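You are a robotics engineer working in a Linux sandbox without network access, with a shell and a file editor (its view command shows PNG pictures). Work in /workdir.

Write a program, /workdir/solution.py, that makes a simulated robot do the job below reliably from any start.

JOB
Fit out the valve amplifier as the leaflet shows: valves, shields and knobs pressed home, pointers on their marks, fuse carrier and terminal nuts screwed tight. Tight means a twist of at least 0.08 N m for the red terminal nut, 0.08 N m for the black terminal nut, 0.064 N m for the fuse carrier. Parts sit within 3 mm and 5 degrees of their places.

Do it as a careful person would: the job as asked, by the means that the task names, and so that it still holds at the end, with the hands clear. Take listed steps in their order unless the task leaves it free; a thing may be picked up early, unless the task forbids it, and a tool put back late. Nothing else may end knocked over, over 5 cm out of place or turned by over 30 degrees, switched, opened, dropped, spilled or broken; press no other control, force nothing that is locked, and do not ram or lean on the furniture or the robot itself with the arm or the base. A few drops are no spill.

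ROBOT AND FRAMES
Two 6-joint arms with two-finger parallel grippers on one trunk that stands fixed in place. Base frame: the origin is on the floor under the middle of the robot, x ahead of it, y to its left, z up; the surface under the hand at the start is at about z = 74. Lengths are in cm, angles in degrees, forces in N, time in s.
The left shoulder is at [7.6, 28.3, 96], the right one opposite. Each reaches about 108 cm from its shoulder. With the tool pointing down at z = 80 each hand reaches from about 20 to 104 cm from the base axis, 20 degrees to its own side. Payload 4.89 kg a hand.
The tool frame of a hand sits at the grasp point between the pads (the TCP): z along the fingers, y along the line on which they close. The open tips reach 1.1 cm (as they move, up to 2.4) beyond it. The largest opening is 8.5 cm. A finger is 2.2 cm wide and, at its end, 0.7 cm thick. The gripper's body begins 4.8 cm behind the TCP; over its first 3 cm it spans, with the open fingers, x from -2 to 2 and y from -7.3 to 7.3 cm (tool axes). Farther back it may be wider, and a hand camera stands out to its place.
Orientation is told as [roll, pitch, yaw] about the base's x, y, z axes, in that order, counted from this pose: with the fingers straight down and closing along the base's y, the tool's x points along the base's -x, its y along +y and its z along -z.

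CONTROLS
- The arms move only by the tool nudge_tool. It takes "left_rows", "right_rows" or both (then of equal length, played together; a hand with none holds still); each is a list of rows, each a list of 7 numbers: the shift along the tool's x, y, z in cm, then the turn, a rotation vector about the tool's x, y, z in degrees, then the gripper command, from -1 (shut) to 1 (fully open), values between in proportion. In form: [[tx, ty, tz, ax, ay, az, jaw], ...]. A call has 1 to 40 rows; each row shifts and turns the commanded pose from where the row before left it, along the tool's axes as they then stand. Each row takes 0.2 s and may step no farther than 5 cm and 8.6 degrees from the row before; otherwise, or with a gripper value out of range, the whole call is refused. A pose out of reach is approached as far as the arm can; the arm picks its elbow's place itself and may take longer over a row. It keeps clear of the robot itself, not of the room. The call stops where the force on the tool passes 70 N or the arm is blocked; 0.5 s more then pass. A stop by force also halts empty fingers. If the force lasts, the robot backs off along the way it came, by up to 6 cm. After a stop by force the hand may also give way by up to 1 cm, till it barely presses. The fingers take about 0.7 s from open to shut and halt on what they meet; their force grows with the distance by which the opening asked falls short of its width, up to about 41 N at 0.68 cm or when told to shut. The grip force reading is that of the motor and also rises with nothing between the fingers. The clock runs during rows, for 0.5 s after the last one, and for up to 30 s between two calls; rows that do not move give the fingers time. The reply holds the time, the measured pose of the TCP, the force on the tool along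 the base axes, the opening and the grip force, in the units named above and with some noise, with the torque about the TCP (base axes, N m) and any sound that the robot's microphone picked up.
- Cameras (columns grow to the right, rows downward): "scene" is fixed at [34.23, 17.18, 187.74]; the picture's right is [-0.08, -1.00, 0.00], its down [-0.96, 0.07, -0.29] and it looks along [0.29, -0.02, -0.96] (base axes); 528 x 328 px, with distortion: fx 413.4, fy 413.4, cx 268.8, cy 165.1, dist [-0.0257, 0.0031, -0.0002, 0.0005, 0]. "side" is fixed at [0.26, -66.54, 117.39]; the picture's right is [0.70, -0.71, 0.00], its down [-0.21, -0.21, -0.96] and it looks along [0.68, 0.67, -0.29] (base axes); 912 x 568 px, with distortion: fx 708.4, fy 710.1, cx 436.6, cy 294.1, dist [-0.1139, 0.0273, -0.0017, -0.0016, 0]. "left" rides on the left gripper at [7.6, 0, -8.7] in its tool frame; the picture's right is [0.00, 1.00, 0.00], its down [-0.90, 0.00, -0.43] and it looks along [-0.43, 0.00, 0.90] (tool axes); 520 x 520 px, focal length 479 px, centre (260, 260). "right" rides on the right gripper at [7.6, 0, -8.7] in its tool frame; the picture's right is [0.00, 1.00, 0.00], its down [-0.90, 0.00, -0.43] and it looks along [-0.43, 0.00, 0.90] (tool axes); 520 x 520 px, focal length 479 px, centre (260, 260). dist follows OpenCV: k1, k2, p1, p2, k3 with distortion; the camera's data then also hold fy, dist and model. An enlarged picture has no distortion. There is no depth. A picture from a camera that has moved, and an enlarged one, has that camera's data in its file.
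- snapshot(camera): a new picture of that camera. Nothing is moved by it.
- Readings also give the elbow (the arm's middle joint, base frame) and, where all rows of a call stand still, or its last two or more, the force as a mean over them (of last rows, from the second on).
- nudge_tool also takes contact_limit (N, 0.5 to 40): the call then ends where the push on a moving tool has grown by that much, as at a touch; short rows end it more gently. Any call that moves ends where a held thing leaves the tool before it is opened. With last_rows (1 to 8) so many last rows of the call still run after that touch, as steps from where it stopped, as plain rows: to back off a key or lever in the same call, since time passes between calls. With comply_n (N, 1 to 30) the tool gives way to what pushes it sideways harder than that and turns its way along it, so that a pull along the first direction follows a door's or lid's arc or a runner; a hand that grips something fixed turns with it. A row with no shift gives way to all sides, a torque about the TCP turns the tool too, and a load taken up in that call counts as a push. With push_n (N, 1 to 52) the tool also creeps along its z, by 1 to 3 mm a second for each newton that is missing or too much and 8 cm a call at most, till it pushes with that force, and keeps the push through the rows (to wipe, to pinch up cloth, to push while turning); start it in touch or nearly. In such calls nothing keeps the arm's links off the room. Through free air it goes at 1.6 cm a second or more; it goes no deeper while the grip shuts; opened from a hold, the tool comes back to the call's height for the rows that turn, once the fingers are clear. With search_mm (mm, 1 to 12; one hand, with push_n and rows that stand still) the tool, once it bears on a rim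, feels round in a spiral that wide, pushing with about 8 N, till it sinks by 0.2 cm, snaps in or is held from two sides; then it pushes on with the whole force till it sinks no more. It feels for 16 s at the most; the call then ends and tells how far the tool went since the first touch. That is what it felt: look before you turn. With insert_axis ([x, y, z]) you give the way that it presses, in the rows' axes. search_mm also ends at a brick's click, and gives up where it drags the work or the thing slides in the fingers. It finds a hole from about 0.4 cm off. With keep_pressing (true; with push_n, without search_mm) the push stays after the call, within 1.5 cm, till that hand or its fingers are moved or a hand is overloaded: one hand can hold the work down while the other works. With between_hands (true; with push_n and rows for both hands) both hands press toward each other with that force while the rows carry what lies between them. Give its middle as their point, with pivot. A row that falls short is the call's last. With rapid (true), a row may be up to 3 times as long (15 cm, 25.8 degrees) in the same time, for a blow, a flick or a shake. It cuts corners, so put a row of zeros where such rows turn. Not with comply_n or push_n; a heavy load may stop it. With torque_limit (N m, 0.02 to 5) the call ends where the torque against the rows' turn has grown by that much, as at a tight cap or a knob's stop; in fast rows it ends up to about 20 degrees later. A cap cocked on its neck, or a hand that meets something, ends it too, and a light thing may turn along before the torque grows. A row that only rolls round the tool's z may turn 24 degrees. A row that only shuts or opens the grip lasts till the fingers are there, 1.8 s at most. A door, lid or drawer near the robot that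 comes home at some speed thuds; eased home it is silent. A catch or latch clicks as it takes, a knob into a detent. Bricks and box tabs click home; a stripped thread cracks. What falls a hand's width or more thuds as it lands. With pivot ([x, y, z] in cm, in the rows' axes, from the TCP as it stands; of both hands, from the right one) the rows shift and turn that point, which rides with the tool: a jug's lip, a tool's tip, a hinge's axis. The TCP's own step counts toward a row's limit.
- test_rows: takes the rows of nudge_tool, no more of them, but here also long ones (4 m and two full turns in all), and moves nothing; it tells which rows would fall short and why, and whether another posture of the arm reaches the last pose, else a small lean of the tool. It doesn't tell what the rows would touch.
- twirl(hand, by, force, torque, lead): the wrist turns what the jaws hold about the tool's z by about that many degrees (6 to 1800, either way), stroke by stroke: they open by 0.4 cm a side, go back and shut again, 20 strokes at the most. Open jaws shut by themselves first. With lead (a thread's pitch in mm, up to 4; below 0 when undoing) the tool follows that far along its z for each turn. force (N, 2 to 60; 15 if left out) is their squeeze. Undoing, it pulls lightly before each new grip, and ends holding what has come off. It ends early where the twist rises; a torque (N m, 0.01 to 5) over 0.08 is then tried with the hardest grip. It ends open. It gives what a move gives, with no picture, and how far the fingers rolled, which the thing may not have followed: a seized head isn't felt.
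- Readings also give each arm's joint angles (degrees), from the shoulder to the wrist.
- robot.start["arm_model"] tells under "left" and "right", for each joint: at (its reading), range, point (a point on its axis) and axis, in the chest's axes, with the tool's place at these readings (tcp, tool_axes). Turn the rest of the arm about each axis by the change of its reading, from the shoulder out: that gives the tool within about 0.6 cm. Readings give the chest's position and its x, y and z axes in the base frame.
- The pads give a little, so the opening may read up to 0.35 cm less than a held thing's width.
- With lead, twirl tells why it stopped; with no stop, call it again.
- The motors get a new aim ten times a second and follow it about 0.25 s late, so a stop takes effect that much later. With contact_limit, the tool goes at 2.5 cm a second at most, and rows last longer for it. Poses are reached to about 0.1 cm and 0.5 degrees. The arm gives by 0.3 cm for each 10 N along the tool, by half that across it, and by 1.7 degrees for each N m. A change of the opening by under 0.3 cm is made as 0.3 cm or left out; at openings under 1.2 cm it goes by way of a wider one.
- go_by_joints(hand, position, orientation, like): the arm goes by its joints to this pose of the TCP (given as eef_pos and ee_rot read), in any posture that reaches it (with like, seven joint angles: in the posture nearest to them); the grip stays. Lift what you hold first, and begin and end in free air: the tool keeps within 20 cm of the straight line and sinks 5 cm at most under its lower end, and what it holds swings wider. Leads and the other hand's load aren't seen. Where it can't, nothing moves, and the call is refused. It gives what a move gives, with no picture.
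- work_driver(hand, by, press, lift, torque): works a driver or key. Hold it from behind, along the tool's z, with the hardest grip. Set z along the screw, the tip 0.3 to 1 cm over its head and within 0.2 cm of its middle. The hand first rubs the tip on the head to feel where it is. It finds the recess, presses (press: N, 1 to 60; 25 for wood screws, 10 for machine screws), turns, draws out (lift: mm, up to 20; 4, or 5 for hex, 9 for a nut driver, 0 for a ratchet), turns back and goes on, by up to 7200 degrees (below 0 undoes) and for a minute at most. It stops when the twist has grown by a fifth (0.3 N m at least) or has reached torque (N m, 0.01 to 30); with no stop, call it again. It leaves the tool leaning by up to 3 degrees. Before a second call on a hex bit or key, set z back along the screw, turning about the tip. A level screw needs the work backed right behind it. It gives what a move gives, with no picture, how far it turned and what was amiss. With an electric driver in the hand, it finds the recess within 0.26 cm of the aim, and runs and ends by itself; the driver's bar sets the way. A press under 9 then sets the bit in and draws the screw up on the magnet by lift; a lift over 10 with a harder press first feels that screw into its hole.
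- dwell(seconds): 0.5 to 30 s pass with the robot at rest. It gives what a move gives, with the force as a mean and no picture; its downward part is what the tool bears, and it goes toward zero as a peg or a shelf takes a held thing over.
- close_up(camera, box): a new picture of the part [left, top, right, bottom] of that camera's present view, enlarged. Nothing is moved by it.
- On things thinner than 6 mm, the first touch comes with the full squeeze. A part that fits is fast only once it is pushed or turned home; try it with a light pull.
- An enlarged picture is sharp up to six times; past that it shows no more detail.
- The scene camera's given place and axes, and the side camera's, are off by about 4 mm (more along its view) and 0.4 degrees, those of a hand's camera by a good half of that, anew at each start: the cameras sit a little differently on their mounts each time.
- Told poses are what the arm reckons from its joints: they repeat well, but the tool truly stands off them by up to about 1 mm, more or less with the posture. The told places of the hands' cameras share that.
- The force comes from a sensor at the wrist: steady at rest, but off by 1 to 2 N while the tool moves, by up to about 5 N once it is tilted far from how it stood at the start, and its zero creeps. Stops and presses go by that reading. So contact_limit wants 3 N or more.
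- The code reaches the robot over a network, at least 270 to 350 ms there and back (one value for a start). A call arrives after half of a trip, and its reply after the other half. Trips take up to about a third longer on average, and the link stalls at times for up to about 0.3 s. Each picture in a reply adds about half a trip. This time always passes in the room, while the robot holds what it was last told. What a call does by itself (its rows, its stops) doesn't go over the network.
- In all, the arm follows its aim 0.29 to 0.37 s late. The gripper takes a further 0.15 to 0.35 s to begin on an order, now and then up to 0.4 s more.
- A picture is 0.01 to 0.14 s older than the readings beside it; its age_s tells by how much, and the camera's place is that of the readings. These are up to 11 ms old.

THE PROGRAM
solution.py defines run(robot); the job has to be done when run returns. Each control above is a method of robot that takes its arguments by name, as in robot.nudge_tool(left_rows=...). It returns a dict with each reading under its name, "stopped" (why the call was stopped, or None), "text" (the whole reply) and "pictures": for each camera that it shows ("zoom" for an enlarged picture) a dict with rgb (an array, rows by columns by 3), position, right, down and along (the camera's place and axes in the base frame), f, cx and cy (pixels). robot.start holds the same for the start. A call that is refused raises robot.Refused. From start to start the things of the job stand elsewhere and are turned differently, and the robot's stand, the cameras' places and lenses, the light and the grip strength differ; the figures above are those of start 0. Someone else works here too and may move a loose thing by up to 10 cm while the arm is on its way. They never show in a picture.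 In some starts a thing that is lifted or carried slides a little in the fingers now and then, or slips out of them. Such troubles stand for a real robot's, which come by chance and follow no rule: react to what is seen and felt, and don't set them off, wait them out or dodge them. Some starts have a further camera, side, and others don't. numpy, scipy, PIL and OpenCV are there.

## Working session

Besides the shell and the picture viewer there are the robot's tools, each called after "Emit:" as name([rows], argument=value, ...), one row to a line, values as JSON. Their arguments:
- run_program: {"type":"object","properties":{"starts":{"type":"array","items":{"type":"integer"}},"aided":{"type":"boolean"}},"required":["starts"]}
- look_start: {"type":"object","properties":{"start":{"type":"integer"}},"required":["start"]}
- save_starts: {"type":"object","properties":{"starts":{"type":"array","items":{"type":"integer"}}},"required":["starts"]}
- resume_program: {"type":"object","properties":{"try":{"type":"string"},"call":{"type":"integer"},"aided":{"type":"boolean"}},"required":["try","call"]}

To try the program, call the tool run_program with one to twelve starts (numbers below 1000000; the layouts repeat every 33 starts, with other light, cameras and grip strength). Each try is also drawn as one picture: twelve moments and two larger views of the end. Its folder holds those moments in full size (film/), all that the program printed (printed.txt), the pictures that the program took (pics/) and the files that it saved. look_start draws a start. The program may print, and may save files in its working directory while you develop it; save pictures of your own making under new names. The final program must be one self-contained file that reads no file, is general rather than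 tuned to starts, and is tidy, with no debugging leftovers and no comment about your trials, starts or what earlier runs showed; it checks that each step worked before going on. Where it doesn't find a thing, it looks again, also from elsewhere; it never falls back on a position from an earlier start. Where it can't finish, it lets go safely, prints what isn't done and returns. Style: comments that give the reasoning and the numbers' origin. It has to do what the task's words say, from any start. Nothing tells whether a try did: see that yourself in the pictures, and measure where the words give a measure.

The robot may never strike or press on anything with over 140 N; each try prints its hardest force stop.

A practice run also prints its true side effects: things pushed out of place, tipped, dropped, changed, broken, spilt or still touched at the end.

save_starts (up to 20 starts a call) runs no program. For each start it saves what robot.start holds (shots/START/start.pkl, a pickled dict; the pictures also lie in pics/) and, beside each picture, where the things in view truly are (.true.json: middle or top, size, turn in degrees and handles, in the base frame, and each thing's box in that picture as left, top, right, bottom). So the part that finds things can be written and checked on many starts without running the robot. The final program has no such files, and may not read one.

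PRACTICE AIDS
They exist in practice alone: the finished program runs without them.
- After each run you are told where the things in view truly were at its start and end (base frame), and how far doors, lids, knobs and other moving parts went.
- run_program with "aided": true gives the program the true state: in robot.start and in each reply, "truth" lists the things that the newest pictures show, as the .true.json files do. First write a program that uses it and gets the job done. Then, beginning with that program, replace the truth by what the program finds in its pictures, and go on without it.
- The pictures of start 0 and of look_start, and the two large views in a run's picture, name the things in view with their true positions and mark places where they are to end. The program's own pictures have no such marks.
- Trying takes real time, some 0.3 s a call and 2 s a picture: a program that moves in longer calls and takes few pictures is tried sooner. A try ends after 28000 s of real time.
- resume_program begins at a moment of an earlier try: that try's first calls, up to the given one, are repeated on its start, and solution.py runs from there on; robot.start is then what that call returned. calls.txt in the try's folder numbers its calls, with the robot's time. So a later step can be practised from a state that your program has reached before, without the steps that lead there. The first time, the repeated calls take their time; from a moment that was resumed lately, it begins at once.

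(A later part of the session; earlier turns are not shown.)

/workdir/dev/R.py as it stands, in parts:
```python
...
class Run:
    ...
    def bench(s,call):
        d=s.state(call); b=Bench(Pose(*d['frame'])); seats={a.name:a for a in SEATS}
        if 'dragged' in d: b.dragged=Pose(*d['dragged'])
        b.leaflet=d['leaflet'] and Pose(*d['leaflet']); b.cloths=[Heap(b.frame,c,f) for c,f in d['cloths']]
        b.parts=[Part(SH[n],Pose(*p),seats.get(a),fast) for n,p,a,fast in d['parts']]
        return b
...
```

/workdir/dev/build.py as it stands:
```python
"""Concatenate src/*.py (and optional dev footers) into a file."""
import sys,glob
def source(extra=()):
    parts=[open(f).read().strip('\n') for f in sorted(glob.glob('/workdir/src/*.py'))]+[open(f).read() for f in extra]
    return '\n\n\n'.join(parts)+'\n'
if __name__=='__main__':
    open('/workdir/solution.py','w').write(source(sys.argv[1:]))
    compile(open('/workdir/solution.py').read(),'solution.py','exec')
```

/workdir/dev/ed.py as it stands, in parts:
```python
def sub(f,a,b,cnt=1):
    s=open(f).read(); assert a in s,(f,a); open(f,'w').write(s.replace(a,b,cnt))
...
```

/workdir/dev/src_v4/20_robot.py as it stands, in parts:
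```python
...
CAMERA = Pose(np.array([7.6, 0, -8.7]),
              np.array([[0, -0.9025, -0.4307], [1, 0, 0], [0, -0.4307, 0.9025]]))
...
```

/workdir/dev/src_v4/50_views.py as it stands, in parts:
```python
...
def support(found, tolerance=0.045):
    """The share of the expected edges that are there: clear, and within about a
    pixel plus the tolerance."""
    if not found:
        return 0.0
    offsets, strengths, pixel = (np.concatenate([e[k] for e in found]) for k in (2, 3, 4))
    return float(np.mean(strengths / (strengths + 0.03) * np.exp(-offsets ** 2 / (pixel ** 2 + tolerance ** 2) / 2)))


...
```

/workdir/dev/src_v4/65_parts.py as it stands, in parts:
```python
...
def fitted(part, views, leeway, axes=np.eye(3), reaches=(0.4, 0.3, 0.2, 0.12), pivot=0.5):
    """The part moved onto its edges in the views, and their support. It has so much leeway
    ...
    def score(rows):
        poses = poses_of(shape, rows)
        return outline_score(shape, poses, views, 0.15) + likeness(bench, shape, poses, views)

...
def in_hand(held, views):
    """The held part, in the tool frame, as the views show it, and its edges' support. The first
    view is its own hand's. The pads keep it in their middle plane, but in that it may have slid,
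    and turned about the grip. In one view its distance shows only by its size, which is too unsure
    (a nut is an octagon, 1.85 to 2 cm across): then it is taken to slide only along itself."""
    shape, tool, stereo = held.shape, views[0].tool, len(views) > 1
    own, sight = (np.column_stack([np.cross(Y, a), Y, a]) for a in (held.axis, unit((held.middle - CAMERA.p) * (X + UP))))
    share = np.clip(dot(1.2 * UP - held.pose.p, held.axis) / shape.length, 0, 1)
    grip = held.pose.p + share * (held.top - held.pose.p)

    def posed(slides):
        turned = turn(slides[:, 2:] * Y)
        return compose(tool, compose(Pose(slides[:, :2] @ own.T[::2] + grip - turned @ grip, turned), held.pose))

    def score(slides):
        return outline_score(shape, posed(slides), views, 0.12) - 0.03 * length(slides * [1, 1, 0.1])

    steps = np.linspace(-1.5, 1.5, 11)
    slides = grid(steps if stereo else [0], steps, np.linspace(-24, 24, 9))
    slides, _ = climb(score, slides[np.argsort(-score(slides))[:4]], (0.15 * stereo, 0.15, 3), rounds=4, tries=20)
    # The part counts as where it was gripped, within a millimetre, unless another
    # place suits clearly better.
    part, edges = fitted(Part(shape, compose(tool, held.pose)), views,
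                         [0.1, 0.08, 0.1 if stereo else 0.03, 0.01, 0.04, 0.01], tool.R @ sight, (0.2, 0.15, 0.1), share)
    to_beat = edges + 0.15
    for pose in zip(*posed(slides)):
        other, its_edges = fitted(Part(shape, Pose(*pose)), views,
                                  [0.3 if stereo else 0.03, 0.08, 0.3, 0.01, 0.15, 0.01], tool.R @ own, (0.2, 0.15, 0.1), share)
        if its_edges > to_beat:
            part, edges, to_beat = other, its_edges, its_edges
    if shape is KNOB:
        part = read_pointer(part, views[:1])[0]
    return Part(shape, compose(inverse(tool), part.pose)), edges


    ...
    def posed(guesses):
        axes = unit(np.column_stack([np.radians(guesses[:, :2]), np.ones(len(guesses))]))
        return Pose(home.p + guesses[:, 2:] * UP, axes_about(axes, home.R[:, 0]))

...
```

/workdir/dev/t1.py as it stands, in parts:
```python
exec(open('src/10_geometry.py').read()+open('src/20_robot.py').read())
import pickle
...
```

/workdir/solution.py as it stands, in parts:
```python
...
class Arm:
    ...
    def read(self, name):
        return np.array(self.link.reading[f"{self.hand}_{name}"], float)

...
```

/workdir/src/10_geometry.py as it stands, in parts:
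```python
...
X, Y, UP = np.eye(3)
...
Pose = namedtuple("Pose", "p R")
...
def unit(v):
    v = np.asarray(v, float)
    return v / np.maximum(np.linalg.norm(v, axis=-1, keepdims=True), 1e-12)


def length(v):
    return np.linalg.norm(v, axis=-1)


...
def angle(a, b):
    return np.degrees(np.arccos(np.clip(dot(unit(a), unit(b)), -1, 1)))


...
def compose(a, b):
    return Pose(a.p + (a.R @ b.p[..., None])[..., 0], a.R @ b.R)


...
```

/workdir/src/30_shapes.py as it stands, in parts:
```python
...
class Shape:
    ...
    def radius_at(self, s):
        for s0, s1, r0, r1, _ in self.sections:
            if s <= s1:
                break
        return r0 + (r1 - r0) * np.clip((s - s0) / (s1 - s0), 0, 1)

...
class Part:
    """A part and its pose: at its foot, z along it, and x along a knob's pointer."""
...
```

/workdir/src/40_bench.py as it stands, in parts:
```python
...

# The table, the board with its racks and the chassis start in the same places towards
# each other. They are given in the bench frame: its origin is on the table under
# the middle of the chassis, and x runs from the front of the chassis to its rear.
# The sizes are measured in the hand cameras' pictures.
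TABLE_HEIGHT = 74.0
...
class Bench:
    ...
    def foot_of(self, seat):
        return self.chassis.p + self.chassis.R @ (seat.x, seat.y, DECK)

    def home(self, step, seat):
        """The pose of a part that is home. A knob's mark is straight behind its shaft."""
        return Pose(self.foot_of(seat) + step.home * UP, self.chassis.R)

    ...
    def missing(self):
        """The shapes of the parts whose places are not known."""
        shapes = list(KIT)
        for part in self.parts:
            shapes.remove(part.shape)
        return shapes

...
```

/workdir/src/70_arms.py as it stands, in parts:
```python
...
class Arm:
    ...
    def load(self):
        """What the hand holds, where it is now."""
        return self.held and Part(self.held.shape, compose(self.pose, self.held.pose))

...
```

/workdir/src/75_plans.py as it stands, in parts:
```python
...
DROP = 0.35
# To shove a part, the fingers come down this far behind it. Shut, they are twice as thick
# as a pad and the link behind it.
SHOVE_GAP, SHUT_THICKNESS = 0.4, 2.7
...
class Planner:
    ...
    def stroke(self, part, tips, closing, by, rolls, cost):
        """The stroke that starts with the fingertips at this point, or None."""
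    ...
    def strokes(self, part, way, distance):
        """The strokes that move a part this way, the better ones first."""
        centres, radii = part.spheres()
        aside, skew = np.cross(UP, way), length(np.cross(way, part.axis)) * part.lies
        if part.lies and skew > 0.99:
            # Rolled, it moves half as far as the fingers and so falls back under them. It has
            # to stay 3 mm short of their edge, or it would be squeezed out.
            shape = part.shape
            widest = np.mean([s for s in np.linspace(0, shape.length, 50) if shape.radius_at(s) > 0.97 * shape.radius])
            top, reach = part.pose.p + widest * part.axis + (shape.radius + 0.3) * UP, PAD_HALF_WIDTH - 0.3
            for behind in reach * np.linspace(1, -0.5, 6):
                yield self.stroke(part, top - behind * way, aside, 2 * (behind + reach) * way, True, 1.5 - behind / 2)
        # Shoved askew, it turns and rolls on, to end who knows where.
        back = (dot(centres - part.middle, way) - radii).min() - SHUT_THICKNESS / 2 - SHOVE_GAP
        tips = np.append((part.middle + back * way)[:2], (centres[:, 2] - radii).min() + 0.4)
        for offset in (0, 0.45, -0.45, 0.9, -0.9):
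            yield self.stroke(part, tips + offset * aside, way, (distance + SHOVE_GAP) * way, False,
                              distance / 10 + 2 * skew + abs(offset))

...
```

```bash
cd /workdir && cat src/80_looking.py
```

```text
# ----------------------------------------------------------------------------
# Looking
# ----------------------------------------------------------------------------

# The left camera's tour; the right one's is its mirror image. Each stop has a target in
# the bench frame, a distance, the camera's lean and the way it leans, and for three views
# of the chassis the way that the picture's foot faces, so that the mount can be told.
TOUR = [((-27, 13, 0), 42, 0, 0, None),
        ((-3, 5, DECK), 27, 25, 180, 0),
        ((-3, 6, DECK), 25, 15, 200, -100),
        ((-3, 8, DECK), 25, 30, 120, 90),
        ((10, 27, 0), 40, 10, 120, None),
        ((13, 41, 0), 42, 12, 150, None),
        ((-3, 44, 0), 42, 0, 0, None),
        ((-25, 38, 0), 42, 0, 0, None),
        ((-9, 24, 0), 40, 20, 180, None)]
# From this near a pixel is under half a millimetre, and the fingertips stay 8 cm off.
CLOSE, WIDE = 21, 38
# From here one hand looks at the other's work, with its fingers 20 cm clear of it.
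ACROSS = 33


def leaning(lean, towards):
    return np.cos(np.radians(lean)) * UP + np.sin(np.radians(lean)) * heading(towards)


class Scout:
    """Takes the pictures that tell where things are, and keeps the bench up to date."""

    def __init__(self, link, bench, arms):
        self.link, self.bench, self.arms = link, bench, arms
        self.casts = {}
        self.last_seen = {}  # for each shape, where a part went missing

    def arm_for(self, point):
        return self.arms["left" if point[1] > 0 else "right"]

    def prepare(self, view):
        view.expect(self.bench.obstacles(but=self.bench.loose()))
        classify(view, self.casts[view.source])
        return view

    def look(self, arm, target, distance, cost, facing=None):
        """Moves a camera to look at the target, and takes a picture."""
        arm.other.park()
        if not arm.look_at(target, distance, cost, facing):
            raise Trouble(f"the {arm.hand} camera can't get near enough to look")
        # Out here the fingers can open again, which they do as the arm moves on.
        arm.asked_opening = FULL_OPENING
        return arm.picture()

    def tour(self):
        views = []
        for arm in self.arms.values():
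            side = SIDE[arm.hand]
            for (x, y, z), distance, lean, towards, facing in TOUR:
                target, wish = self.bench.at(x, side * y, z), self.bench.frame.R @ leaning(lean, side * towards)
                views.append(self.look(arm, target, distance, lambda eyes: angle(eyes - target, wish) / 12,
                                       None if facing is None else heading(side * facing)))
        return views

    def scene(self):
        return View(self.link.call("snapshot", camera="scene")["pictures"]["scene"], "scene")

    def locate_bench(self):
        """Finds the board from above and then the chassis from close by. If that fails,
        the board is sought afresh, with the arms out of the way and in the hands'
        pictures too. Gives those pictures and the mounts of their cameras."""
        views, overview = [], View(self.link.robot.start["pictures"]["scene"], "scene")
        for _ in range(3):
            self.bench.frame, outline = find_board([overview] + views)
            if outline > 0.35:
                views = self.tour()
                find_sockets(self.bench, views)
                mounts, edges = calibrate(self.bench, views)
                if edges > 0.55:
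                    return views, mounts
            for arm in self.arms.values():
                arm.park()
            overview = self.scene()
        raise Trouble("the chassis does not show clearly in the pictures")

    def survey(self):
        """Finds the chassis, the cameras' mounts, the leaflet, the cloths and the parts."""
        bench = self.bench
        views, mounts = self.locate_bench()
        for view in views:
            view.expect(bench.furniture()[:-2])
        for hand, arm in self.arms.items():
            arm.mount = mounts[hand]
            self.casts[hand] = colour_cast([view for view in views if view.source == hand])
        for view in views:
            classify(view, self.casts[view.source])
        leaflet, outline = find_leaflet(bench, views)
        bench.leaflet = leaflet if outline > 0.3 else None
        views = [self.prepare(view) for view in views]
        bench.cloths = find_cloths(bench, views)
        bench.parts += find_parts(bench, views, KIT)

    def views_of(self, point, distance, axis=UP):
        """Pictures of a place, one after the other, each from a new side. Something that
        lies there along this axis is seen from its two ends first."""
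        obstacles = [a for a in self.bench.obstacles() if a.distance(point) > 1]
        used = []

        def cost(eyes):
            rays = unit(eyes - point)
            costs = np.abs(angle(rays, UP) - 36) / 20 + 4 * hidden(obstacles, point, eyes)
            costs += sum(np.maximum(50 - angle(rays, ray), 0) / 12 for ray in used)
            if len(used) < 2 and abs(axis[2]) < 0.5:
                end = -np.sign(dot(used[0], axis)) * dot(rays, axis) if used else np.abs(dot(rays, axis))
                costs += 4 * np.maximum(0.6 - end, 0)
            return costs

        arm = self.arm_for(point)
        while True:
            view = self.prepare(self.look(arm, point, distance, cost))
            used.append(unit(view.camera.p - point))
            yield view

    def forget(self, part):
        self.bench.parts.remove(part)
        self.last_seen[part.shape] = part.middle

    def examine(self, part):
        """Measures a loose part from close by, with its neighbours. If it is not there
        any more, it is forgotten. Tells whether it is there."""
        views = []
        for view in itertools.islice(self.views_of(part.middle, CLOSE, part.axis), 4):
            views.append(view)
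            if len(views) > 1:
                seen, score = measured(self.bench, part, views)
                if score < LEAST_MERIT or (score > SURE_MERIT and way_up_is_clear(seen, views)):
                    break
        if score < CLOSE_MERIT:
            self.forget(part)
            self.bench.parts += find_parts(self.bench, views, self.bench.missing(), part.middle, 14)
            return False
        part.pose = seen.pose
        for other in self.bench.loose():
            if other is not part and all(view.shows(other.middle) for view in views):
                seen, edges = fitted(other, views, [0.5] * 3 + [0.3] * 3)
                if merit(self.bench, seen, views, edges) > SURE_MERIT:
                    other.pose = seen.pose
        return True

    def search(self, shape):
        """Looks for what is missing till a part of this shape turns up: round where
        one was last seen, and then all over the table."""
        bench, views, last_seen = self.bench, [], self.last_seen.pop(shape, None)
        if last_seen is not None:
            last_seen = np.append(last_seen[:2], TABLE_HEIGHT + 3)
            views += itertools.islice(self.views_of(last_seen, WIDE), 3)
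            bench.parts += find_parts(bench, views, bench.missing(), last_seen, 20)
        if shape in bench.missing():
            views += map(self.prepare, self.tour())
            # With so many views it also shows which of the other parts have been moved.
            bench.parts = [part for part in bench.parts if part.seat]
            bench.parts += find_parts(bench, views, bench.missing())

    def confirm(self, part, view):
        """The loose part as one more view shows it. It rests where it did, so it can
        only have shifted on the level and turned."""
        points, _, seen = part.shape.edges(part.pose.p, part.axis, view.camera.p)
        if (seen & view.shows(points)).sum() < 0.3 * seen.sum():
            return part
        seen, edges = fitted(part, [view], [0.4, 0.4, 0.02, 0.01, 0.01, 0.2])
        if merit(self.bench, seen, [view], edges) < LEAST_MERIT or length(seen.middle - part.middle) > 0.6:
            raise Trouble(f"the {part.shape.name} is no longer where it was")
        return seen

    def put_right(self, view, seat):
        """The view, with its camera put right by the seats in it, this one counting most.
        If they are off by more than a camera can be, it is the chassis that has shifted."""
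        bench = self.bench
        loads = [solid for arm in self.arms.values() if arm.held for solid in arm.load().solids()]
        view.expect(bench.obstacles(but=SEATS) + loads)
        outline = bench_outlines(bench, view, SEATS)
        if len(outline[0]) > 50 and support([find_edges(view, *outline, 0.25)], 0.1) < 0.45:
            drag, edges = find_drag(bench, view)
            spot = np.array([seat.x, seat.y, 0])
            shift = bench.chassis.R @ (drag.p + drag.R @ spot - spot)
            # Across its line of sight a camera can be off by 1.5 mm and 0.7 degrees.
            sight = bench.foot_of(seat) - view.camera.p
            if edges > 0.45 and length(np.cross(shift, unit(sight))) > 0.15 + 0.012 * length(sight):
                bench.drag_chassis(drag)
                view.expect(bench.obstacles(but=SEATS) + loads)
        near = [a for a in SEATS if np.hypot(a.x - seat.x, a.y - seat.y) < 9]
        drift = np.zeros(3)
        for reach in (0.25, 0.15, 0.1):
            outlines = [bench_outlines(bench, view, seats) for seats in (near, [seat])]
            found = [find_edges(view, *outline, reach) for outline in outlines if len(outline[0]) > 5]
            if found:
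                step = robust_step(-np.vstack([a.normals for a in found]), found, reach / 2, drift, [0.07] * 3)
                view.camera, view.tool = shifted(view.camera, step), shifted(view.tool, step)
                drift += step
        return self.prepare(view)

    def view_of_seat(self, arm, seat):
        return self.put_right(arm.picture(), seat)

    def side_views(self, arm, seat):
        """What this arm holds over the seat, as the other hand sees it across the first one's
        line of sight, which tells how far along that line it is. Empty if it can't look."""
        load = arm.load()
        marks = np.vstack([np.linspace(load.pose.p, load.top, 4), self.bench.foot_of(seat) + seat.shape.length * UP])
        sight = compose(arm.pose, CAMERA).p - load.middle
        solids = self.bench.obstacles(but=[seat, *(a for a in self.bench.parts if a.seat is seat)]) + arm.solids()

        def cost(eyes):
            unseen = np.mean([hidden(solids, mark, eyes) for mark in marks], 0)
            apart = angle(eyes - marks[0], sight)
            return np.where((unseen < 0.7) & (np.abs(apart - 90) < 50), 5 * unseen + np.abs(apart - 90) / 25, np.inf)

        views = []
        with suppress(Trouble):
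            if arm.other.look_at(marks.mean(0), ACROSS, cost):
                views.append(self.put_right(arm.other.picture(enlarged=True), seat))
        arm.other.park()
        return views

    def inspect(self, part, step, arm=None):
        """Measures a part that should be on its seat, first from where this arm is. What
        is missing or looks wrong is looked at from other sides too. If the part is not
        there, it is forgotten. Tells whether it is there."""
        bench, seat, views = self.bench, part.seat, []
        others = self.views_of(part.middle, CLOSE)
        for _ in range(3):
            view = self.put_right(arm.picture() if arm and not views else next(others), seat)
            view.expect(bench.obstacles(but=[part]))
            views.append(view)
            seen, edges = seen_on_seat(bench, step, seat, views)
            there = edges > max(bareness(bench, seen, seat, views), LEAST_MERIT)
            if there and edges > SURE_MERIT and not bench.misfit(replace(part, pose=seen.pose), step):
                break
        if there:
            part.pose = seen.pose
        else:
            self.forget(part)
        return there
```

```bash
cd /workdir && cat src/85_handling.py src/90_job.py; cat dev/log.py
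```

```text
# ----------------------------------------------------------------------------
# Handling the parts
# ----------------------------------------------------------------------------

# A held part waits this far above its seat while it is measured.
HOVER = 1.3
# Push fits take 45 N at the most, and the pads hold about 30 N along a part.
START_PUSH, GRIP_PUSH, FINGER_PUSH = 7, 30, 49


class Fitter:
    """The moves that touch a part."""

    def __init__(self, link, bench, arms, scout, planner):
        self.link, self.bench, self.arms = link, bench, arms
        self.scout, self.planner = scout, planner

    def approach(self, part, plan):
        """Lowers the hand onto a loose part, after a last look at it. Gives the arm,
        the pose from which it came down, and the part's pose in the tool frame."""
        arm = self.arms[plan.hand]
        arm.other.park()
        arm.asked_opening = plan.opening
        arm.travel(plan.pick.above)
        view = self.scout.prepare(arm.picture())
        seen = self.scout.confirm(part, view)
        change = compose(seen.pose, inverse(part.pose))
        tool, above = (view.aim(compose(change, pose)) for pose in plan.pick)
        part.pose = seen.pose
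        if arm.feel(above, tool, 0.4):
            # Just short of the goal it is only the ground under the fingertips. They
            # need a little room, since they reach farther as they shut.
            if length(arm.pose.p - tool.p) > 0.35:
                arm.move(above)
                raise Trouble(f"the hand met something on its way to the {part.shape.name}")
            room = tip_reach(plan.width) - tip_reach(plan.opening) + 0.1
            arm.move(shifted(arm.pose, room * unit(above.p - tool.p)))
        return arm, above, compose(inverse(arm.pose), view.aim(part.pose))

    def pick(self, part, plan):
        """Takes the part and lifts it. Gives the arm."""
        with self.planner.trying(plan.pick):
            arm, above, pose = self.approach(part, plan)
            arm.grip(0)
            # The opening may read up to 0.35 cm less than the width.
            if not -0.4 < (opening := arm.opening) - plan.width < 0.25:
                arm.grip(plan.opening)
                arm.move(above)
                raise Trouble(f"the fingers shut to {opening:.1f} cm on the {part.shape.name}")
            arm.take(Part(part.shape, pose))
            self.bench.parts.remove(part)
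            arm.move(above)
        return arm

    def stroke(self, part, plan):
        """Rolls or shoves a part over its ground, unless something holds it up."""
        # Should the like be called for again, then this one has not done it.
        self.planner.failed.append(plan.pick.tool)
        arm = self.approach(part, plan)[0]
        start = arm.pose
        if not plan.rolls:
            arm.feel(start, shifted(start, plan.by), 0.4)
            arm.move(shifted(arm.pose, -SHOVE_GAP * unit(plan.by)))
        elif arm.feel(start, shifted(start, -0.7 * UP), 0.1):
            arm.wipe(plan.by)
        part.pose = shifted(part.pose, (arm.pose.p - start.p) * (X + Y) / (1 + plan.rolls))
        self.withdraw(arm)

    def leave(self, arm, seat=None):
        """Notes the held part as standing where it is now."""
        part = replace(arm.load(), seat=seat)
        self.bench.parts.append(part)
        arm.held = None
        return part

    def withdraw(self, arm):
        arm.move(raised(arm.hand, arm.pose, arm.pose.p[2] + APPROACH))

    def put_down(self, arm):
        """Sets the held part down at a free place, feeling for the table."""
        arm.other.park()
        width = arm.opening
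        stop = self.planner.put_down(arm.hand, arm.held, round(width, 1))
        arm.travel(stop.above)
        if not arm.feel(stop.above, shifted(stop.tool, DROP * UP), 0.4):
            arm.feel(arm.pose, shifted(stop.tool, -2 * DROP * UP), 0.15)
        self.leave(arm)
        self.let_go(arm, width)

    def line_up(self, arm, step, seat):
        """The pose of the tool that holds the part just over its seat. The pictures show
        both, so that the errors of the cameras' places drop out. If that pose is far from
        the present one, the hand goes there and looks again."""
        name = step.shape.name
        for _ in range(4):
            views = [self.scout.view_of_seat(arm, seat), *self.scout.side_views(arm, seat)]
            seen, edges = in_hand(arm.held, views)
            if edges < LEAST_MERIT:
                raise Trouble(f"the {name} can't be made out between the fingers")
            arm.held = seen
            now = compose(views[0].tool, seen.pose)
            goal = shifted(self.bench.home(step, seat), (step.rim - step.home + HOVER) * UP)
            if step.shape is not KNOB:
                goal = Pose(goal.p, swung(now, UP, now.p).R)
            tool = views[0].aim(compose(goal, inverse(seen.pose)))
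            ends = stack([tool, shifted(tool, -HOVER * UP)])
            if arm.room(ends, arm.obstacles(), with_load=False).min() < -0.1:
                raise Trouble(f"the {name} has slid too far in the fingers")
            if length(goal.p - now.p) < 0.45 and length(turn_between(goal.R, now.R)) < 3:
                return tool
            arm.move(tool)
        raise Trouble(f"the {name} does not come to rest over the {seat.name}")

    def insert(self, arm, step, seat):
        """Lowers the held part into its seat. A push fit is pushed home as far as the
        grip can, and a threaded part is set on its thread. Gives the part."""
        snaps, travel = self.link.snaps, step.travel
        force = START_PUSH if step.thread else GRIP_PUSH
        for attempt in range(3):
            start = self.line_up(arm, step, seat)
            end = shifted(start, -(HOVER + travel) * UP)
            arm.feel(start, shifted(end, -0.6 * UP), 0.2 if travel < 3 else 0.3)
            short = arm.pose.p[2] - end.p[2]
            # A shield has half a millimetre of play round its socket, so it has to feel its
            # way over that. Other parts do so only as a last resort, since it tugs at the chassis.
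            if short > 0.5 and (attempt == 2 or (step.shape is SHIELD and short < 1.3)):
                arm.push(force, search_mm=3)
            elif short > 0.2 or not step.thread:
                arm.push(force)
            short, snapped = arm.pose.p[2] - end.p[2], self.link.snaps > snaps
            # A nut that goes down too far has gone beside its post.
            if abs(short) < 0.35 if step.thread else snapped or short < min(travel - 0.3, 1.3):
                part = self.leave(arm, seat)
                part.fast = snapped and not step.thread
                return part
            arm.move(start)
        raise Trouble(f"the {step.shape.name} does not find its way onto the {seat.name}")

    def come_down(self, part, height, width, **wishes):
        """Lowers a hand from above till its fingertips are at this height on a part that
        stands on its seat: open round it if it is this wide there, else shut. Gives the arm."""
        tips = part.pose.p + height * part.axis
        hand, stop = self.planner.from_above(part, tips, width, 0.55 if width else 0.05, **wishes)
        if hand is None:
            raise Trouble(f"no hand can get at the {part.shape.name} from above")
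        arm = self.arms[hand]
        arm.other.park()
        with self.planner.trying(stop):
            arm.travel(shifted(stop.above, 0.5 * UP))
            arm.grip(width and width + 1.1)
            view = self.scout.view_of_seat(arm, part.seat)
            tool, above = map(view.aim, stop)
            if arm.feel(above, tool, 0.3) and width and arm.pose.p[2] > tool.p[2] + 0.4:
                raise Trouble(f"the hand met something on its way to the {part.shape.name}")
        return arm

    def surround(self, part, **wishes):
        return self.come_down(part, part.shape.handle, part.shape.handle_width, **wishes)

    def let_go(self, arm, width):
        arm.grip(width + 1.1)
        self.withdraw(arm)

    def press(self, part, step):
        """Presses a part home with the shut fingertips on its top. No push fit takes more
        than this, so one that is felt to be right down is fast. Gives the arm."""
        arm = self.come_down(part, part.shape.length, 0)
        top = self.bench.home(step, part.seat).p[2] + part.shape.length
        part.fast = abs(arm.push(FINGER_PUSH) - top) < 0.4
        self.withdraw(arm)
        return arm

    def straighten(self, part):
        """Sets a part upright that leans in its seat, and pushes it in. The open fingers
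        nudge it over its foot before they shut. Gives the arm."""
        lean, snaps = part.axis * (X + Y), self.link.snaps
        arm = self.surround(part, closing=unit(lean))
        arm.feel(arm.pose, shifted(arm.pose, -part.shape.handle * lean), 0.1)
        arm.grip(0)
        arm.push(GRIP_PUSH)
        part.fast |= self.link.snaps > snaps
        self.let_go(arm, part.shape.handle_width)
        return arm

    def screw(self, part, step, arm=None):
        """Screws a part tight, with the hand that still holds it from above if there
        is one. Gives the arm."""
        arm = arm or self.surround(part, rolls=range(0, 181, 15))
        if part.fast:
            # It went tight before it was home, so it sits askew: back it off first.
            arm.twirl(-720, 2 * step.torque)
        # A call gives about three turns, and the longest thread has six and a half.
        # It is tight once a fresh grip can't turn it any farther.
        rolled = (arm.twirl(1800, step.torque) for _ in range(7))
        part.fast = any(degrees is not None and degrees < 60 for degrees in rolled)
        self.withdraw(arm)
        return arm

    def turn_to_mark(self, knob):
        """Turns a knob on its shaft till it points at its mark. Gives the arm."""
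        error = self.bench.pointer_error(knob)
        arm = self.surround(knob, rolls=(0, -15 * round(error / 15)))
        arm.grip(0)
        arm.move(Pose(arm.pose.p, turn(error * UP) @ arm.pose.R))
        self.let_go(arm, KNOB.handle_width)
        return arm
# ----------------------------------------------------------------------------
# The job
# ----------------------------------------------------------------------------

# Moves and mishaps allowed for one seat. Clearing the way, laying the part down to
# take it anew, setting it in and pressing it come to four without any mishap.
ATTEMPTS = 14


class Job:
    def __init__(self, robot):
        self.link, self.bench = Link(robot), Bench()
        self.arms = {hand: Arm(hand, self.link, self.bench) for hand in HANDS}
        self.arms["left"].other, self.arms["right"].other = self.arms["right"], self.arms["left"]
        self.scout, self.planner = Scout(self.link, self.bench, self.arms), Planner(self.bench)
        self.fitter = Fitter(self.link, self.bench, self.arms, self.scout, self.planner)
        self.to_do = [(step, seat) for step in STEPS for seat in step.seats]
        # A knob turns at a touch, and the later steps bring the hands close to them.
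        self.to_do += [(step, seat) for step, seat in self.to_do if step.shape is KNOB]

    def next_part(self, step):
        """A loose part for this step, just examined. Of like parts, the left one
        goes to the left seat, so that the arms keep to their sides."""
        onward = step.seats[-1].y - step.seats[0].y
        for _ in range(4):
            if step.shape in self.bench.missing():
                self.scout.search(step.shape)
            if parts := self.bench.loose(step.shape):
                part = min(parts, key=lambda part: onward * self.bench.local(part.middle)[1])
                if self.scout.examine(part):
                    return part
        raise Trouble(f"the {step.shape.name} is nowhere to be seen")

    def clear_the_way(self, part):
        """Frees a part that no hand can take well, by shoving or rolling it out or by taking a neighbour
        away. Tells whether either can be done."""
        if plan := self.planner.way_out(part):
            self.fitter.stroke(part, plan)
        elif other := self.planner.in_the_way(part):
            if self.scout.examine(other) and (aside := self.planner.aside(other)):
                self.fitter.put_down(self.fitter.pick(other, aside))
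        return bool(plan or other)

    def fetch(self, step, seat):
        """Brings a part to the seat, or else does what has to come first."""
        part = self.next_part(step)
        plan, straight = self.planner.next_move(part, step, seat)
        if plan is None and self.clear_the_way(part):
            return
        plan = plan or self.planner.aside(part, limit=np.inf)
        if plan is None:
            raise Trouble(f"no hand can get at the {part.shape.name}")
        if not straight:
            self.fitter.put_down(self.fitter.pick(part, plan))
        else:
            arm = self.fitter.pick(part, plan)
            arm.travel(raised(arm.hand, plan.put.tool, plan.put.tool.p[2] + step.travel + HOVER))
            with self.planner.trying(plan.put):
                part = self.fitter.insert(arm, step, seat)
            if step.thread and angle(arm.pose.R[:, 2], -UP) < 2:
                self.fitter.screw(part, step, arm)
            else:
                arm.grip(plan.opening)
                self.fitter.withdraw(arm)
            self.scout.inspect(part, step, arm)

    def make_good(self, part, step):
        """Does what a part on its seat still needs."""
        if abs(self.bench.pointer_error(part)) > ANGLE_TOLERANCE:
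            arm = self.fitter.turn_to_mark(part)
        elif step.thread:
            arm = self.fitter.screw(part, step)
        elif angle(part.axis, UP) > ANGLE_TOLERANCE:
            arm = self.fitter.straighten(part)
        else:
            arm = self.fitter.press(part, step)
        self.scout.inspect(part, step, arm)

    def free_hands(self):
        """Gets the hands out of narrow places and empty, after something went wrong."""
        for arm in self.arms.values():
            if arm.held and not arm.holds():
                self.scout.last_seen[arm.held.shape] = arm.load().pose.p
                arm.held = None
            if arm.room(stack([arm.pose]), arm.obstacles())[0] < 1:
                with suppress(Trouble):
                    self.fitter.withdraw(arm)
            if arm.held:
                self.fitter.put_down(arm)

    def take_stock(self, step, seat):
        """Frees the hands, and looks at what should be on the seat. A part that was lost
        over its seat may have fallen into it."""
        self.free_hands()
        bench, lost_at = self.bench, self.scout.last_seen.get(step.shape)
        part, home = bench.on_seat(step, seat), bench.home(step, seat)
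        if not part and step.shape in bench.missing() and lost_at is not None and length((lost_at - home.p)[:2]) < 1.5:
            part = Part(step.shape, home, seat)
            bench.parts.append(part)
        if part:
            self.scout.inspect(part, step)

    def fit(self, step, seat):
        """Works at one seat till its part is home, whatever goes wrong on the way."""
        unsure = True
        for _ in range(ATTEMPTS):
            try:
                if unsure:
                    self.take_stock(step, seat)
                unsure, part = False, self.bench.on_seat(step, seat)
                if part is None:
                    problem = f"the {step.shape.name} is not on the {seat.name}"
                    self.fetch(step, seat)
                elif flaw := self.bench.flaw(part, step):
                    problem = f"the {step.shape.name} {flaw}"
                    self.make_good(part, step)
                else:
                    return
            except Trouble as trouble:
                unsure, problem = True, trouble
        raise Trouble(problem)

    def work(self):
        self.scout.survey()
        while self.to_do:
            self.fit(*self.to_do[0])
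            self.to_do.pop(0)

    def finish(self):
        self.free_hands()
        for arm in self.arms.values():
            arm.park()


def run(robot):
    job = Job(robot)
    for stage in (job.work, job.finish):
        try:
            stage()
        except Trouble as trouble:
            print(f"Stopped: {trouble}.")
    for shape, seat in dict.fromkeys((step.shape, seat) for step, seat in job.to_do):
        print(f"Not done: the {shape.name} on the {seat.name}.")
    if not job.to_do:
        print("The amplifier is fitted out.")
# ---- development only: log every call ----
import pickle as _pickle, time as _time, traceback as _tb
np.set_printoptions(precision=2, suppress=True, linewidth=200)
_LOG = []
_NOTES = open("notes.txt", "w")
_LINK = []
_SHAPES = {s.name: s for s in (POWER_VALVE, RECTIFIER, SMALL_VALVE, SHIELD, KNOB, RED_NUT, BLACK_NUT, FUSE_CARRIER)}
def _note(*a):
    t = _LINK[0].reading.get("t", 0) if _LINK else 0
    print(f"[{len(_LOG)} t{t:.0f}]", *a, file=_NOTES, flush=True)
_call = Link.call
def _logged(self, control, **arguments):
    _LINK[:] = [self]
    t0 = _time.time()
    reply = _call(self, control, **arguments)
    slim = {k: v for k, v in reply.items() if k != "pictures"}
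    slim["pictures"] = {c: {k: v for k, v in p.items() if k != "rgb"} for c, p in reply.get("pictures", {}).items()}
    _LOG.append((control, arguments, slim, _time.time() - t0, _time.process_time()))
    h = arguments.get("hand") or next((h for h in HANDS if h + "_rows" in arguments), None)
    known = ("t:", "left_", "right_", "chest")
    extra = [r for r in reply["text"].splitlines() if not r.startswith(known) and "joints allow" not in r]
    if h and (extra or len(arguments) > 1):
        _note("    .", control[:5], h[0], {k: v for k, v in arguments.items() if k in ("push_n", "by")} or "", np.array(reply[h + "_eef_pos"]),
              "F", np.array(reply[h + "_ft_force"]), "w", reply[h + "_grip_width"], "; ".join(extra)[:260])
    return reply
Link.call = _logged
def _save():
    _pickle.dump(_LOG, open("log.pkl", "wb"))
def _wrap(owner, name, say):
    old = owner[name] if isinstance(owner, dict) else getattr(owner, name)
    def new(*a, **k):
        r = old(*a, **k)
        s = say(r, *a, **k)
        if s: _note(s)
        return r
    if isinstance(owner, dict): owner[name] = new
    else: setattr(owner, name, new)
def _p(part): return f"{part.shape.name} {part.middle} ax{part.axis}"
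def _slant(p):
    h = compose(inverse(p.put.tool), p.goal).R[:, 2]
    return "ends" if abs(h[1]) > .7 else round(float(np.degrees(np.arctan2(-h[0], -h[2]))))
def _plan(p): return p and f"{p.hand} slant {_slant(p)} lean {angle(p.pick.tool.R[:, 2], -UP):.0f} cost {p.cost:.1f} w {p.width}/{p.opening:.2f}"
def _inhand(r, held, views):
    r, e = r; d = compose(r.pose, inverse(held.pose))
    each = [round(support(part_edges(Part(r.shape, compose(views[0].tool, r.pose)), [v], 0.12)), 2) for v in views]
    return f"  in_hand({len(views)}) foot {r.pose.p} d {r.pose.p - held.pose.p} turn {Rotation.from_matrix(d.R).as_rotvec(degrees=True).round(1)} edges {each}"
_G = globals()
_wrap(_G, "calibrate", lambda r, b, v: f"calibrate {r[1]:.2f} {b.frame.p} yaw {bearing(b.frame.R[:, 0]):.2f}")
_wrap(_G, "find_leaflet", lambda r, b, v: f"leaflet {r[1]:.2f} {b.local(r[0].p)}")
_wrap(_G, "find_parts", lambda r, b, v, w, *a: f"find_parts {len(r)} of {len(w)} " + ("; ".join(map(_p, r)) if len(w) < 5 else ""))
_wrap(_G, "measured", lambda r, b, p, v: f"  measured({len(v)}) {r[1]:.2f} {_p(r[0])} moved {length(r[0].middle - p.middle):.2f} mark {top_mark(r[0], v):.2f}")
_wrap(_G, "in_hand", _inhand)
_wrap(_G, "find_board", lambda r, v: f"board {r[1]:.2f}")
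_wrap(_G, "seen_on_seat", lambda r, b, st, seat, v: f"  on_seat({len(v)}) {r[0].pose.p - b.home(st, seat).p} tilt {np.degrees(r[0].axis[:2]).round(1)} yaw {bearing(r[0].pose.R[:, 0]):.1f} edges {r[1]:.2f} bare {bareness(b, r[0], seat, v):.2f}")
_wrap(Scout, "side_views", lambda r, s, a, seat: "  side " + (f"{angle(r[0].camera.p - a.load().middle, compose(a.pose, CAMERA).p - a.load().middle):.0f} apart" if r else "NONE"))
_wrap(Bench, "drag_chassis", lambda r, b, by: f"DRAG {by.p} {bearing(by.R[:, 0]):.1f}")
_wrap(Scout, "confirm", lambda r, s, p, v: "  confirm " + ("unseen" if r is p else f"{r.middle - p.middle} {angle(r.axis, p.axis):.1f} merit {merit(s.bench, r, [v], support(part_edges(r, [v], 0.12))):.2f}"))
_wrap(Planner, "next_move", lambda r, *a: f"  plan {_plan(r[0])} straight {r[1]}")
_wrap(Planner, "way_out", lambda r, s, p: "  way_out " + (f"{r.hand} {r.cost:.1f} by {r.by} rolls {r.rolls}" if r else "None"))
_wrap(Planner, "in_the_way", lambda r, s, p: "  in_the_way " + (_p(r) if r else "None"))
_wrap(Fitter, "straighten", lambda r, s, p: "STRAIGHTENED")
_wrap(Fitter, "turn_to_mark", lambda r, s, p: "TURNED")
_wrap(Arm, "take", lambda r, a, p: f"  take w {a.opening:.2f} off {p.middle[1]:.2f} {p.axis[1]:.2f}")
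_init = Trouble.__init__
def _trouble(self, *a):
    _init(self, *a); _note("TROUBLE", *a)
Trouble.__init__ = _trouble
def _state(job):
    b = job.bench; P = lambda a: (a.p, a.R)
    return dict(frame=P(b.frame), dragged=P(b.dragged), leaflet=b.leaflet and P(b.leaflet), cloths=[(h.corner, h.field < 0) for h in b.cloths],
                parts=[(p.shape.name, P(p.pose), p.seat and p.seat.name, p.fast) for p in b.parts], casts=job.scout.casts,
                arms={h: (P(a.mount), a.asked_opening) for h, a in job.arms.items()}, left=len(job.to_do), call=len(_LOG),
                random=RANDOM.bit_generator.state)
def _restore(job, d):
    b = job.bench; seats = {s.name: s for s in SEATS}
    b.frame, b.leaflet = Pose(*d["frame"]), d["leaflet"] and Pose(*d["leaflet"])
    b.dragged = Pose(*d.get('dragged', IDENTITY))
    b.cloths = [Heap(b.frame, c, f) for c, f in d["cloths"]]
    b.parts = [Part(_SHAPES[n], Pose(*p), seats.get(s), fast) for n, p, s, fast in d["parts"]]
    job.scout.casts = d["casts"]; job.to_do = job.to_do[len(job.to_do) - d["left"]:]
    for h, (m, o) in d["arms"].items(): job.arms[h].mount, job.arms[h].asked_opening = Pose(*m), o
    RANDOM.bit_generator.state = d["random"]
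_STATES = []
_fit = Job.fit
def _fit_logged(self, step, seat):
    _STATES.append(_state(self)); _pickle.dump(_STATES, open("states.pkl", "wb")); _save()
    _note(f"== {len(_STATES) - 1} {step.shape.name} -> {seat.name}")
    if len(_STATES) > _G.get("_LIMIT", 99): raise Trouble("dev limit")
    try:
        return _fit(self, step, seat)
    except Trouble:
        if not _G.get("_SKIP"): raise
        _note("SKIPPED")
Job.fit = _fit_logged
if "_RESUME" in _G:
    import base64 as _b64, zlib as _z
    _d = _pickle.loads(_z.decompress(_b64.b64decode(_RESUME)))
    def _work(self):
        _restore(self, _d)
        while self.to_do:
            self.fit(*self.to_do[0]); self.to_do.pop(0)
    Job.work = _work
_run = run
def run(robot):
    t0 = _time.time()
    try:
        _run(robot)
    except Exception:
        _note(_tb.format_exc()); print("CRASH", _tb.format_exc()[-300:])
    _note(f"end real {_time.time() - t0:.0f} cpu {_time.process_time():.0f}")
    _save()
```

```bash
cd /workdir && cp -r src dev/src_v5 && cat dev/ed.py && python dev/build.py && awk 'length>116 {print FILENAME": "FNR": "length}' src/*.py && python - <<'E'
import ast,re,collections
src=open('/workdir/solution.py').read()
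tree=ast.parse(src)
names=set()
for n in ast.walk(tree):
    if isinstance(n,(ast.FunctionDef,ast.ClassDef)): names.add(n.name)
    elif isinstance(n,ast.Name) and isinstance(n.ctx,ast.Store): names.add(n.id)
    elif isinstance(n,ast.Attribute) and isinstance(n.ctx,ast.Store): names.add(n.attr)
    elif isinstance(n,ast.alias): names.add(n.asname or n.name)
    elif isinstance(n,ast.arg): names.add(n.arg)
use=collections.Counter()
for n in ast.walk(tree):
    if isinstance(n,ast.Name) and isinstance(n.ctx,ast.Load): use[n.id]+=1
    elif isinstance(n,ast.Attribute) and isinstance(n.ctx,ast.Load): use[n.attr]+=1
print([n for n in names if use[n]==0])
# unused locals / args per function
for f in ast.walk(tree):
    if isinstance(f,ast.FunctionDef):
        st={a.arg for a in f.args.args}|{n.id for n in ast.walk(f) if isinstance(n,ast.Name) and isinstance(n.ctx,ast.Store)}
        ld={n.id for n in ast.walk(f) if isinstance(n,ast.Name) and isinstance(n.ctx,ast.Load)}
        u=st-ld-{'_','self'}
        if u: print(f.name,u)
E
grep -n -i -E "trial|start [0-9]|starts|tried|run [0-9]|earlier|debug|todo" solution.py
```

```text
def sub(f,a,b,cnt=1):
    s=open(f).read(); assert a in s,(f,a); open(f,'w').write(s.replace(a,b,cnt))
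def between(f,a,b,new):
    s=open(f).read(); i=s.index(a); j=s.index(b,i) if b else len(s); open(f,'w').write(s[:i]+new+s[j:])
src/50_views.py: 147: 117
src/65_parts.py: 263: 122
src/65_parts.py: 280: 121
src/65_parts.py: 284: 128
src/75_plans.py: 312: 119
src/75_plans.py: 315: 118
src/80_looking.py: 206: 117
src/80_looking.py: 213: 117
src/90_job.py: 97: 119
['__init__', '_', 'run']
787:        trials = guesses[:, None] + steps * np.array(spread) * 0.7 ** k
788:        scores = score(trials.reshape(-1, guesses.shape[1])).reshape(-1, tries)
789:        guesses, best = trials[rows, scores.argmax(1)], scores.max(1)
1195:    """The numbers of those points that keep this far from all earlier ones."""
1768:# How finely grips are tried: the step of the roll about the part's axis, the depths of
1863:            # The fingertips rule out most poses, so they are tried first.
2043:        """The stroke that starts with the fingertips at this point, or None."""
```

View /workdir/start0/pics/000_side.png

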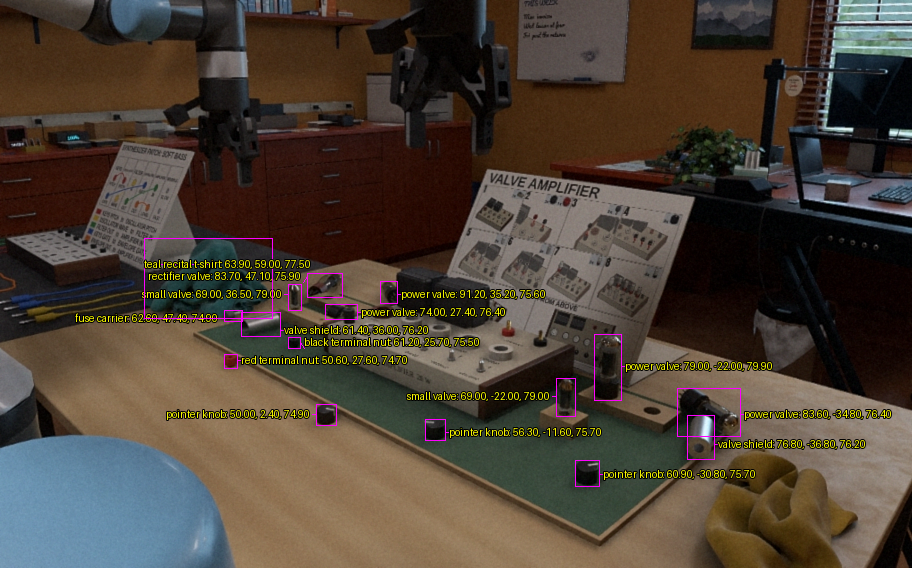

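```bash
cd /workdir/dev && python - <<'E'
from ed import *
S='/workdir/src/'
s=open(S+'10_geometry.py').read()
open(S+'10_geometry.py','w').write('''"""Fits out the valve amplifier in the order of its leaflet: terminal nuts, fuse carrier,
knobs, small valves, their shields, rectifier, power valves.

The hands' cameras first tour the table. Models of the chassis and of the parts are fitted
to the edges in those pictures, which gives a picture of the bench against which every grip
and every path is checked. Then, seat by seat:

1. The part is measured from close by, and a grip is chosen that suits both where it lies
   and where it goes. If there is none, it is first laid down elsewhere, or freed.
2. Over its seat the held part is measured again, by both hands' cameras, and lined up.
3. It is lowered by feel, and pushed till it snaps in or screwed till the twist rises.
4. A last look tells whether it is home. Whatever is amiss, or goes wrong on the way, leads
   to a fresh look and another attempt.
"""

'''+s)
sub(S+'40_bench.py','''# The table, the board with its racks and the chassis start in the same places towards
# each other. They are given in the bench frame: its origin is on the table under
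# the middle of the chassis, and x runs from the front of the chassis to its rear.
# The sizes are measured in the hand cameras' pictures.''','''# The table, the board with its racks and the chassis are laid out as one, and are found
# as one. They are given in the bench frame: its origin is on the table under the middle
# of the chassis, and x runs from the front of the chassis to its rear. The sizes are
# measured in the hand cameras' pictures.''')
sub(S+'50_views.py','''    return float(np.mean(strengths / (strengths + 0.03) * np.exp(-offsets ** 2 / (pixel ** 2 + tolerance ** 2) / 2)))''',
'''    nearness = np.exp(-offsets ** 2 / (pixel ** 2 + tolerance ** 2) / 2)
    return float(np.mean(strengths / (strengths + 0.03) * nearness))''')
sub(S+'50_views.py','''        trials = guesses[:, None] + steps * np.array(spread) * 0.7 ** k
        scores = score(trials.reshape(-1, guesses.shape[1])).reshape(-1, tries)
        guesses, best = trials[rows, scores.argmax(1)], scores.max(1)''','''        nearby = guesses[:, None] + steps * np.array(spread) * 0.7 ** k
        scores = score(nearby.reshape(-1, guesses.shape[1])).reshape(-1, tries)
        guesses, best = nearby[rows, scores.argmax(1)], scores.max(1)''')
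sub(S+'65_parts.py','''    own, sight = (np.column_stack([np.cross(Y, a), Y, a]) for a in (held.axis, unit((held.middle - CAMERA.p) * (X + UP))))
''','''    ray = unit((held.middle - CAMERA.p) * (X + UP))
    own, sight = (np.column_stack([np.cross(Y, a), Y, a]) for a in (held.axis, ray))
''')
sub(S+'65_parts.py','''    part, edges = fitted(Part(shape, compose(tool, held.pose)), views,
                         [0.1, 0.08, 0.1 if stereo else 0.03, 0.01, 0.04, 0.01], tool.R @ sight, (0.2, 0.15, 0.1), share)
    to_beat = edges + 0.15
    for pose in zip(*posed(slides)):
        other, its_edges = fitted(Part(shape, Pose(*pose)), views,
                                  [0.3 if stereo else 0.03, 0.08, 0.3, 0.01, 0.15, 0.01], tool.R @ own, (0.2, 0.15, 0.1), share)
''','''    reaches, leeway = (0.2, 0.15, 0.1), [0.1, 0.08, 0.1 if stereo else 0.03, 0.01, 0.04, 0.01]
    part, edges = fitted(Part(shape, compose(tool, held.pose)), views, leeway, tool.R @ sight, reaches, share)
    to_beat, leeway = edges + 0.15, [0.3 if stereo else 0.03, 0.08, 0.3, 0.01, 0.15, 0.01]
    for pose in zip(*posed(slides)):
        other, its_edges = fitted(Part(shape, Pose(*pose)), views, leeway, tool.R @ own, reaches, share)
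''')
sub(S+'75_plans.py','''            widest = np.mean([s for s in np.linspace(0, shape.length, 50) if shape.radius_at(s) > 0.97 * shape.radius])
''','''            along = np.linspace(0, shape.length, 50)
            widest = np.mean([s for s in along if shape.radius_at(s) > 0.97 * shape.radius])
''')
sub(S+'75_plans.py','''                yield self.stroke(part, top - behind * way, aside, 2 * (behind + reach) * way, True, 1.5 - behind / 2)
''','''                yield self.stroke(part, top - behind * way, aside, 2 * (behind + reach) * way, True,
                                  1.5 - behind / 2)
''')
sub(S+'75_plans.py','''        # Shoved askew, it turns and rolls on, to end who knows where.''','''        # Shoved askew, it turns and rolls on, so that its end can't be foreseen.''')
sub(S+'75_plans.py','''# To shove a part, the fingers come down this far behind it. Shut, they are twice as thick
# as a pad and the link behind it.''','''# To shove a part, the shut fingers come down this far behind it. They are this thick
# across the two pads and the links that back them.''')
sub(S+'75_plans.py','''        """The stroke that starts with the fingertips at this point, or None."""''','''        """The stroke that begins with the fingertips at this point, or None."""''')
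sub(S+'80_looking.py','''        marks = np.vstack([np.linspace(load.pose.p, load.top, 4), self.bench.foot_of(seat) + seat.shape.length * UP])
''','''        rim = self.bench.foot_of(seat) + seat.shape.length * UP
        marks = np.vstack([np.linspace(load.pose.p, load.top, 4), rim])
''')
sub(S+'80_looking.py','''            apart = angle(eyes - marks[0], sight)
            return np.where((unseen < 0.7) & (np.abs(apart - 90) < 50), 5 * unseen + np.abs(apart - 90) / 25, np.inf)
''','''            off_square = np.abs(angle(eyes - marks[0], sight) - 90)
            return np.where((unseen < 0.7) & (off_square < 50), 5 * unseen + off_square / 25, np.inf)
''')
sub(S+'90_job.py','''        if not part and step.shape in bench.missing() and lost_at is not None and length((lost_at - home.p)[:2]) < 1.5:
''','''        lost_here = lost_at is not None and length((lost_at - home.p)[:2]) < 1.5
        if not part and lost_here and step.shape in bench.missing():
''')
E
cd /workdir && python dev/build.py dev/log.py && awk 'length>116 {print FILENAME": "FNR": "length}' src/*.py; python - <<'E'
used=set(range(33))|{34,36,37,38,39,42,43,48,49,51,52,64,67,70,81,84,100,103,106,110,112,115,117,118,124,126,129,130}
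print([(l,198+l) for l in (8,14,17,20,21,22,24,26,28,29,32,16)])
E
cd dev && timeout 500 python dry.py 8 2>&1 | tail -5
```

```text
[(8, 206), (14, 212), (17, 215), (20, 218), (21, 219), (22, 220), (24, 222), (26, 224), (28, 226), (29, 227), (32, 230), (16, 214)]
8 left 0 robot time 1319.4 cpu 17
```

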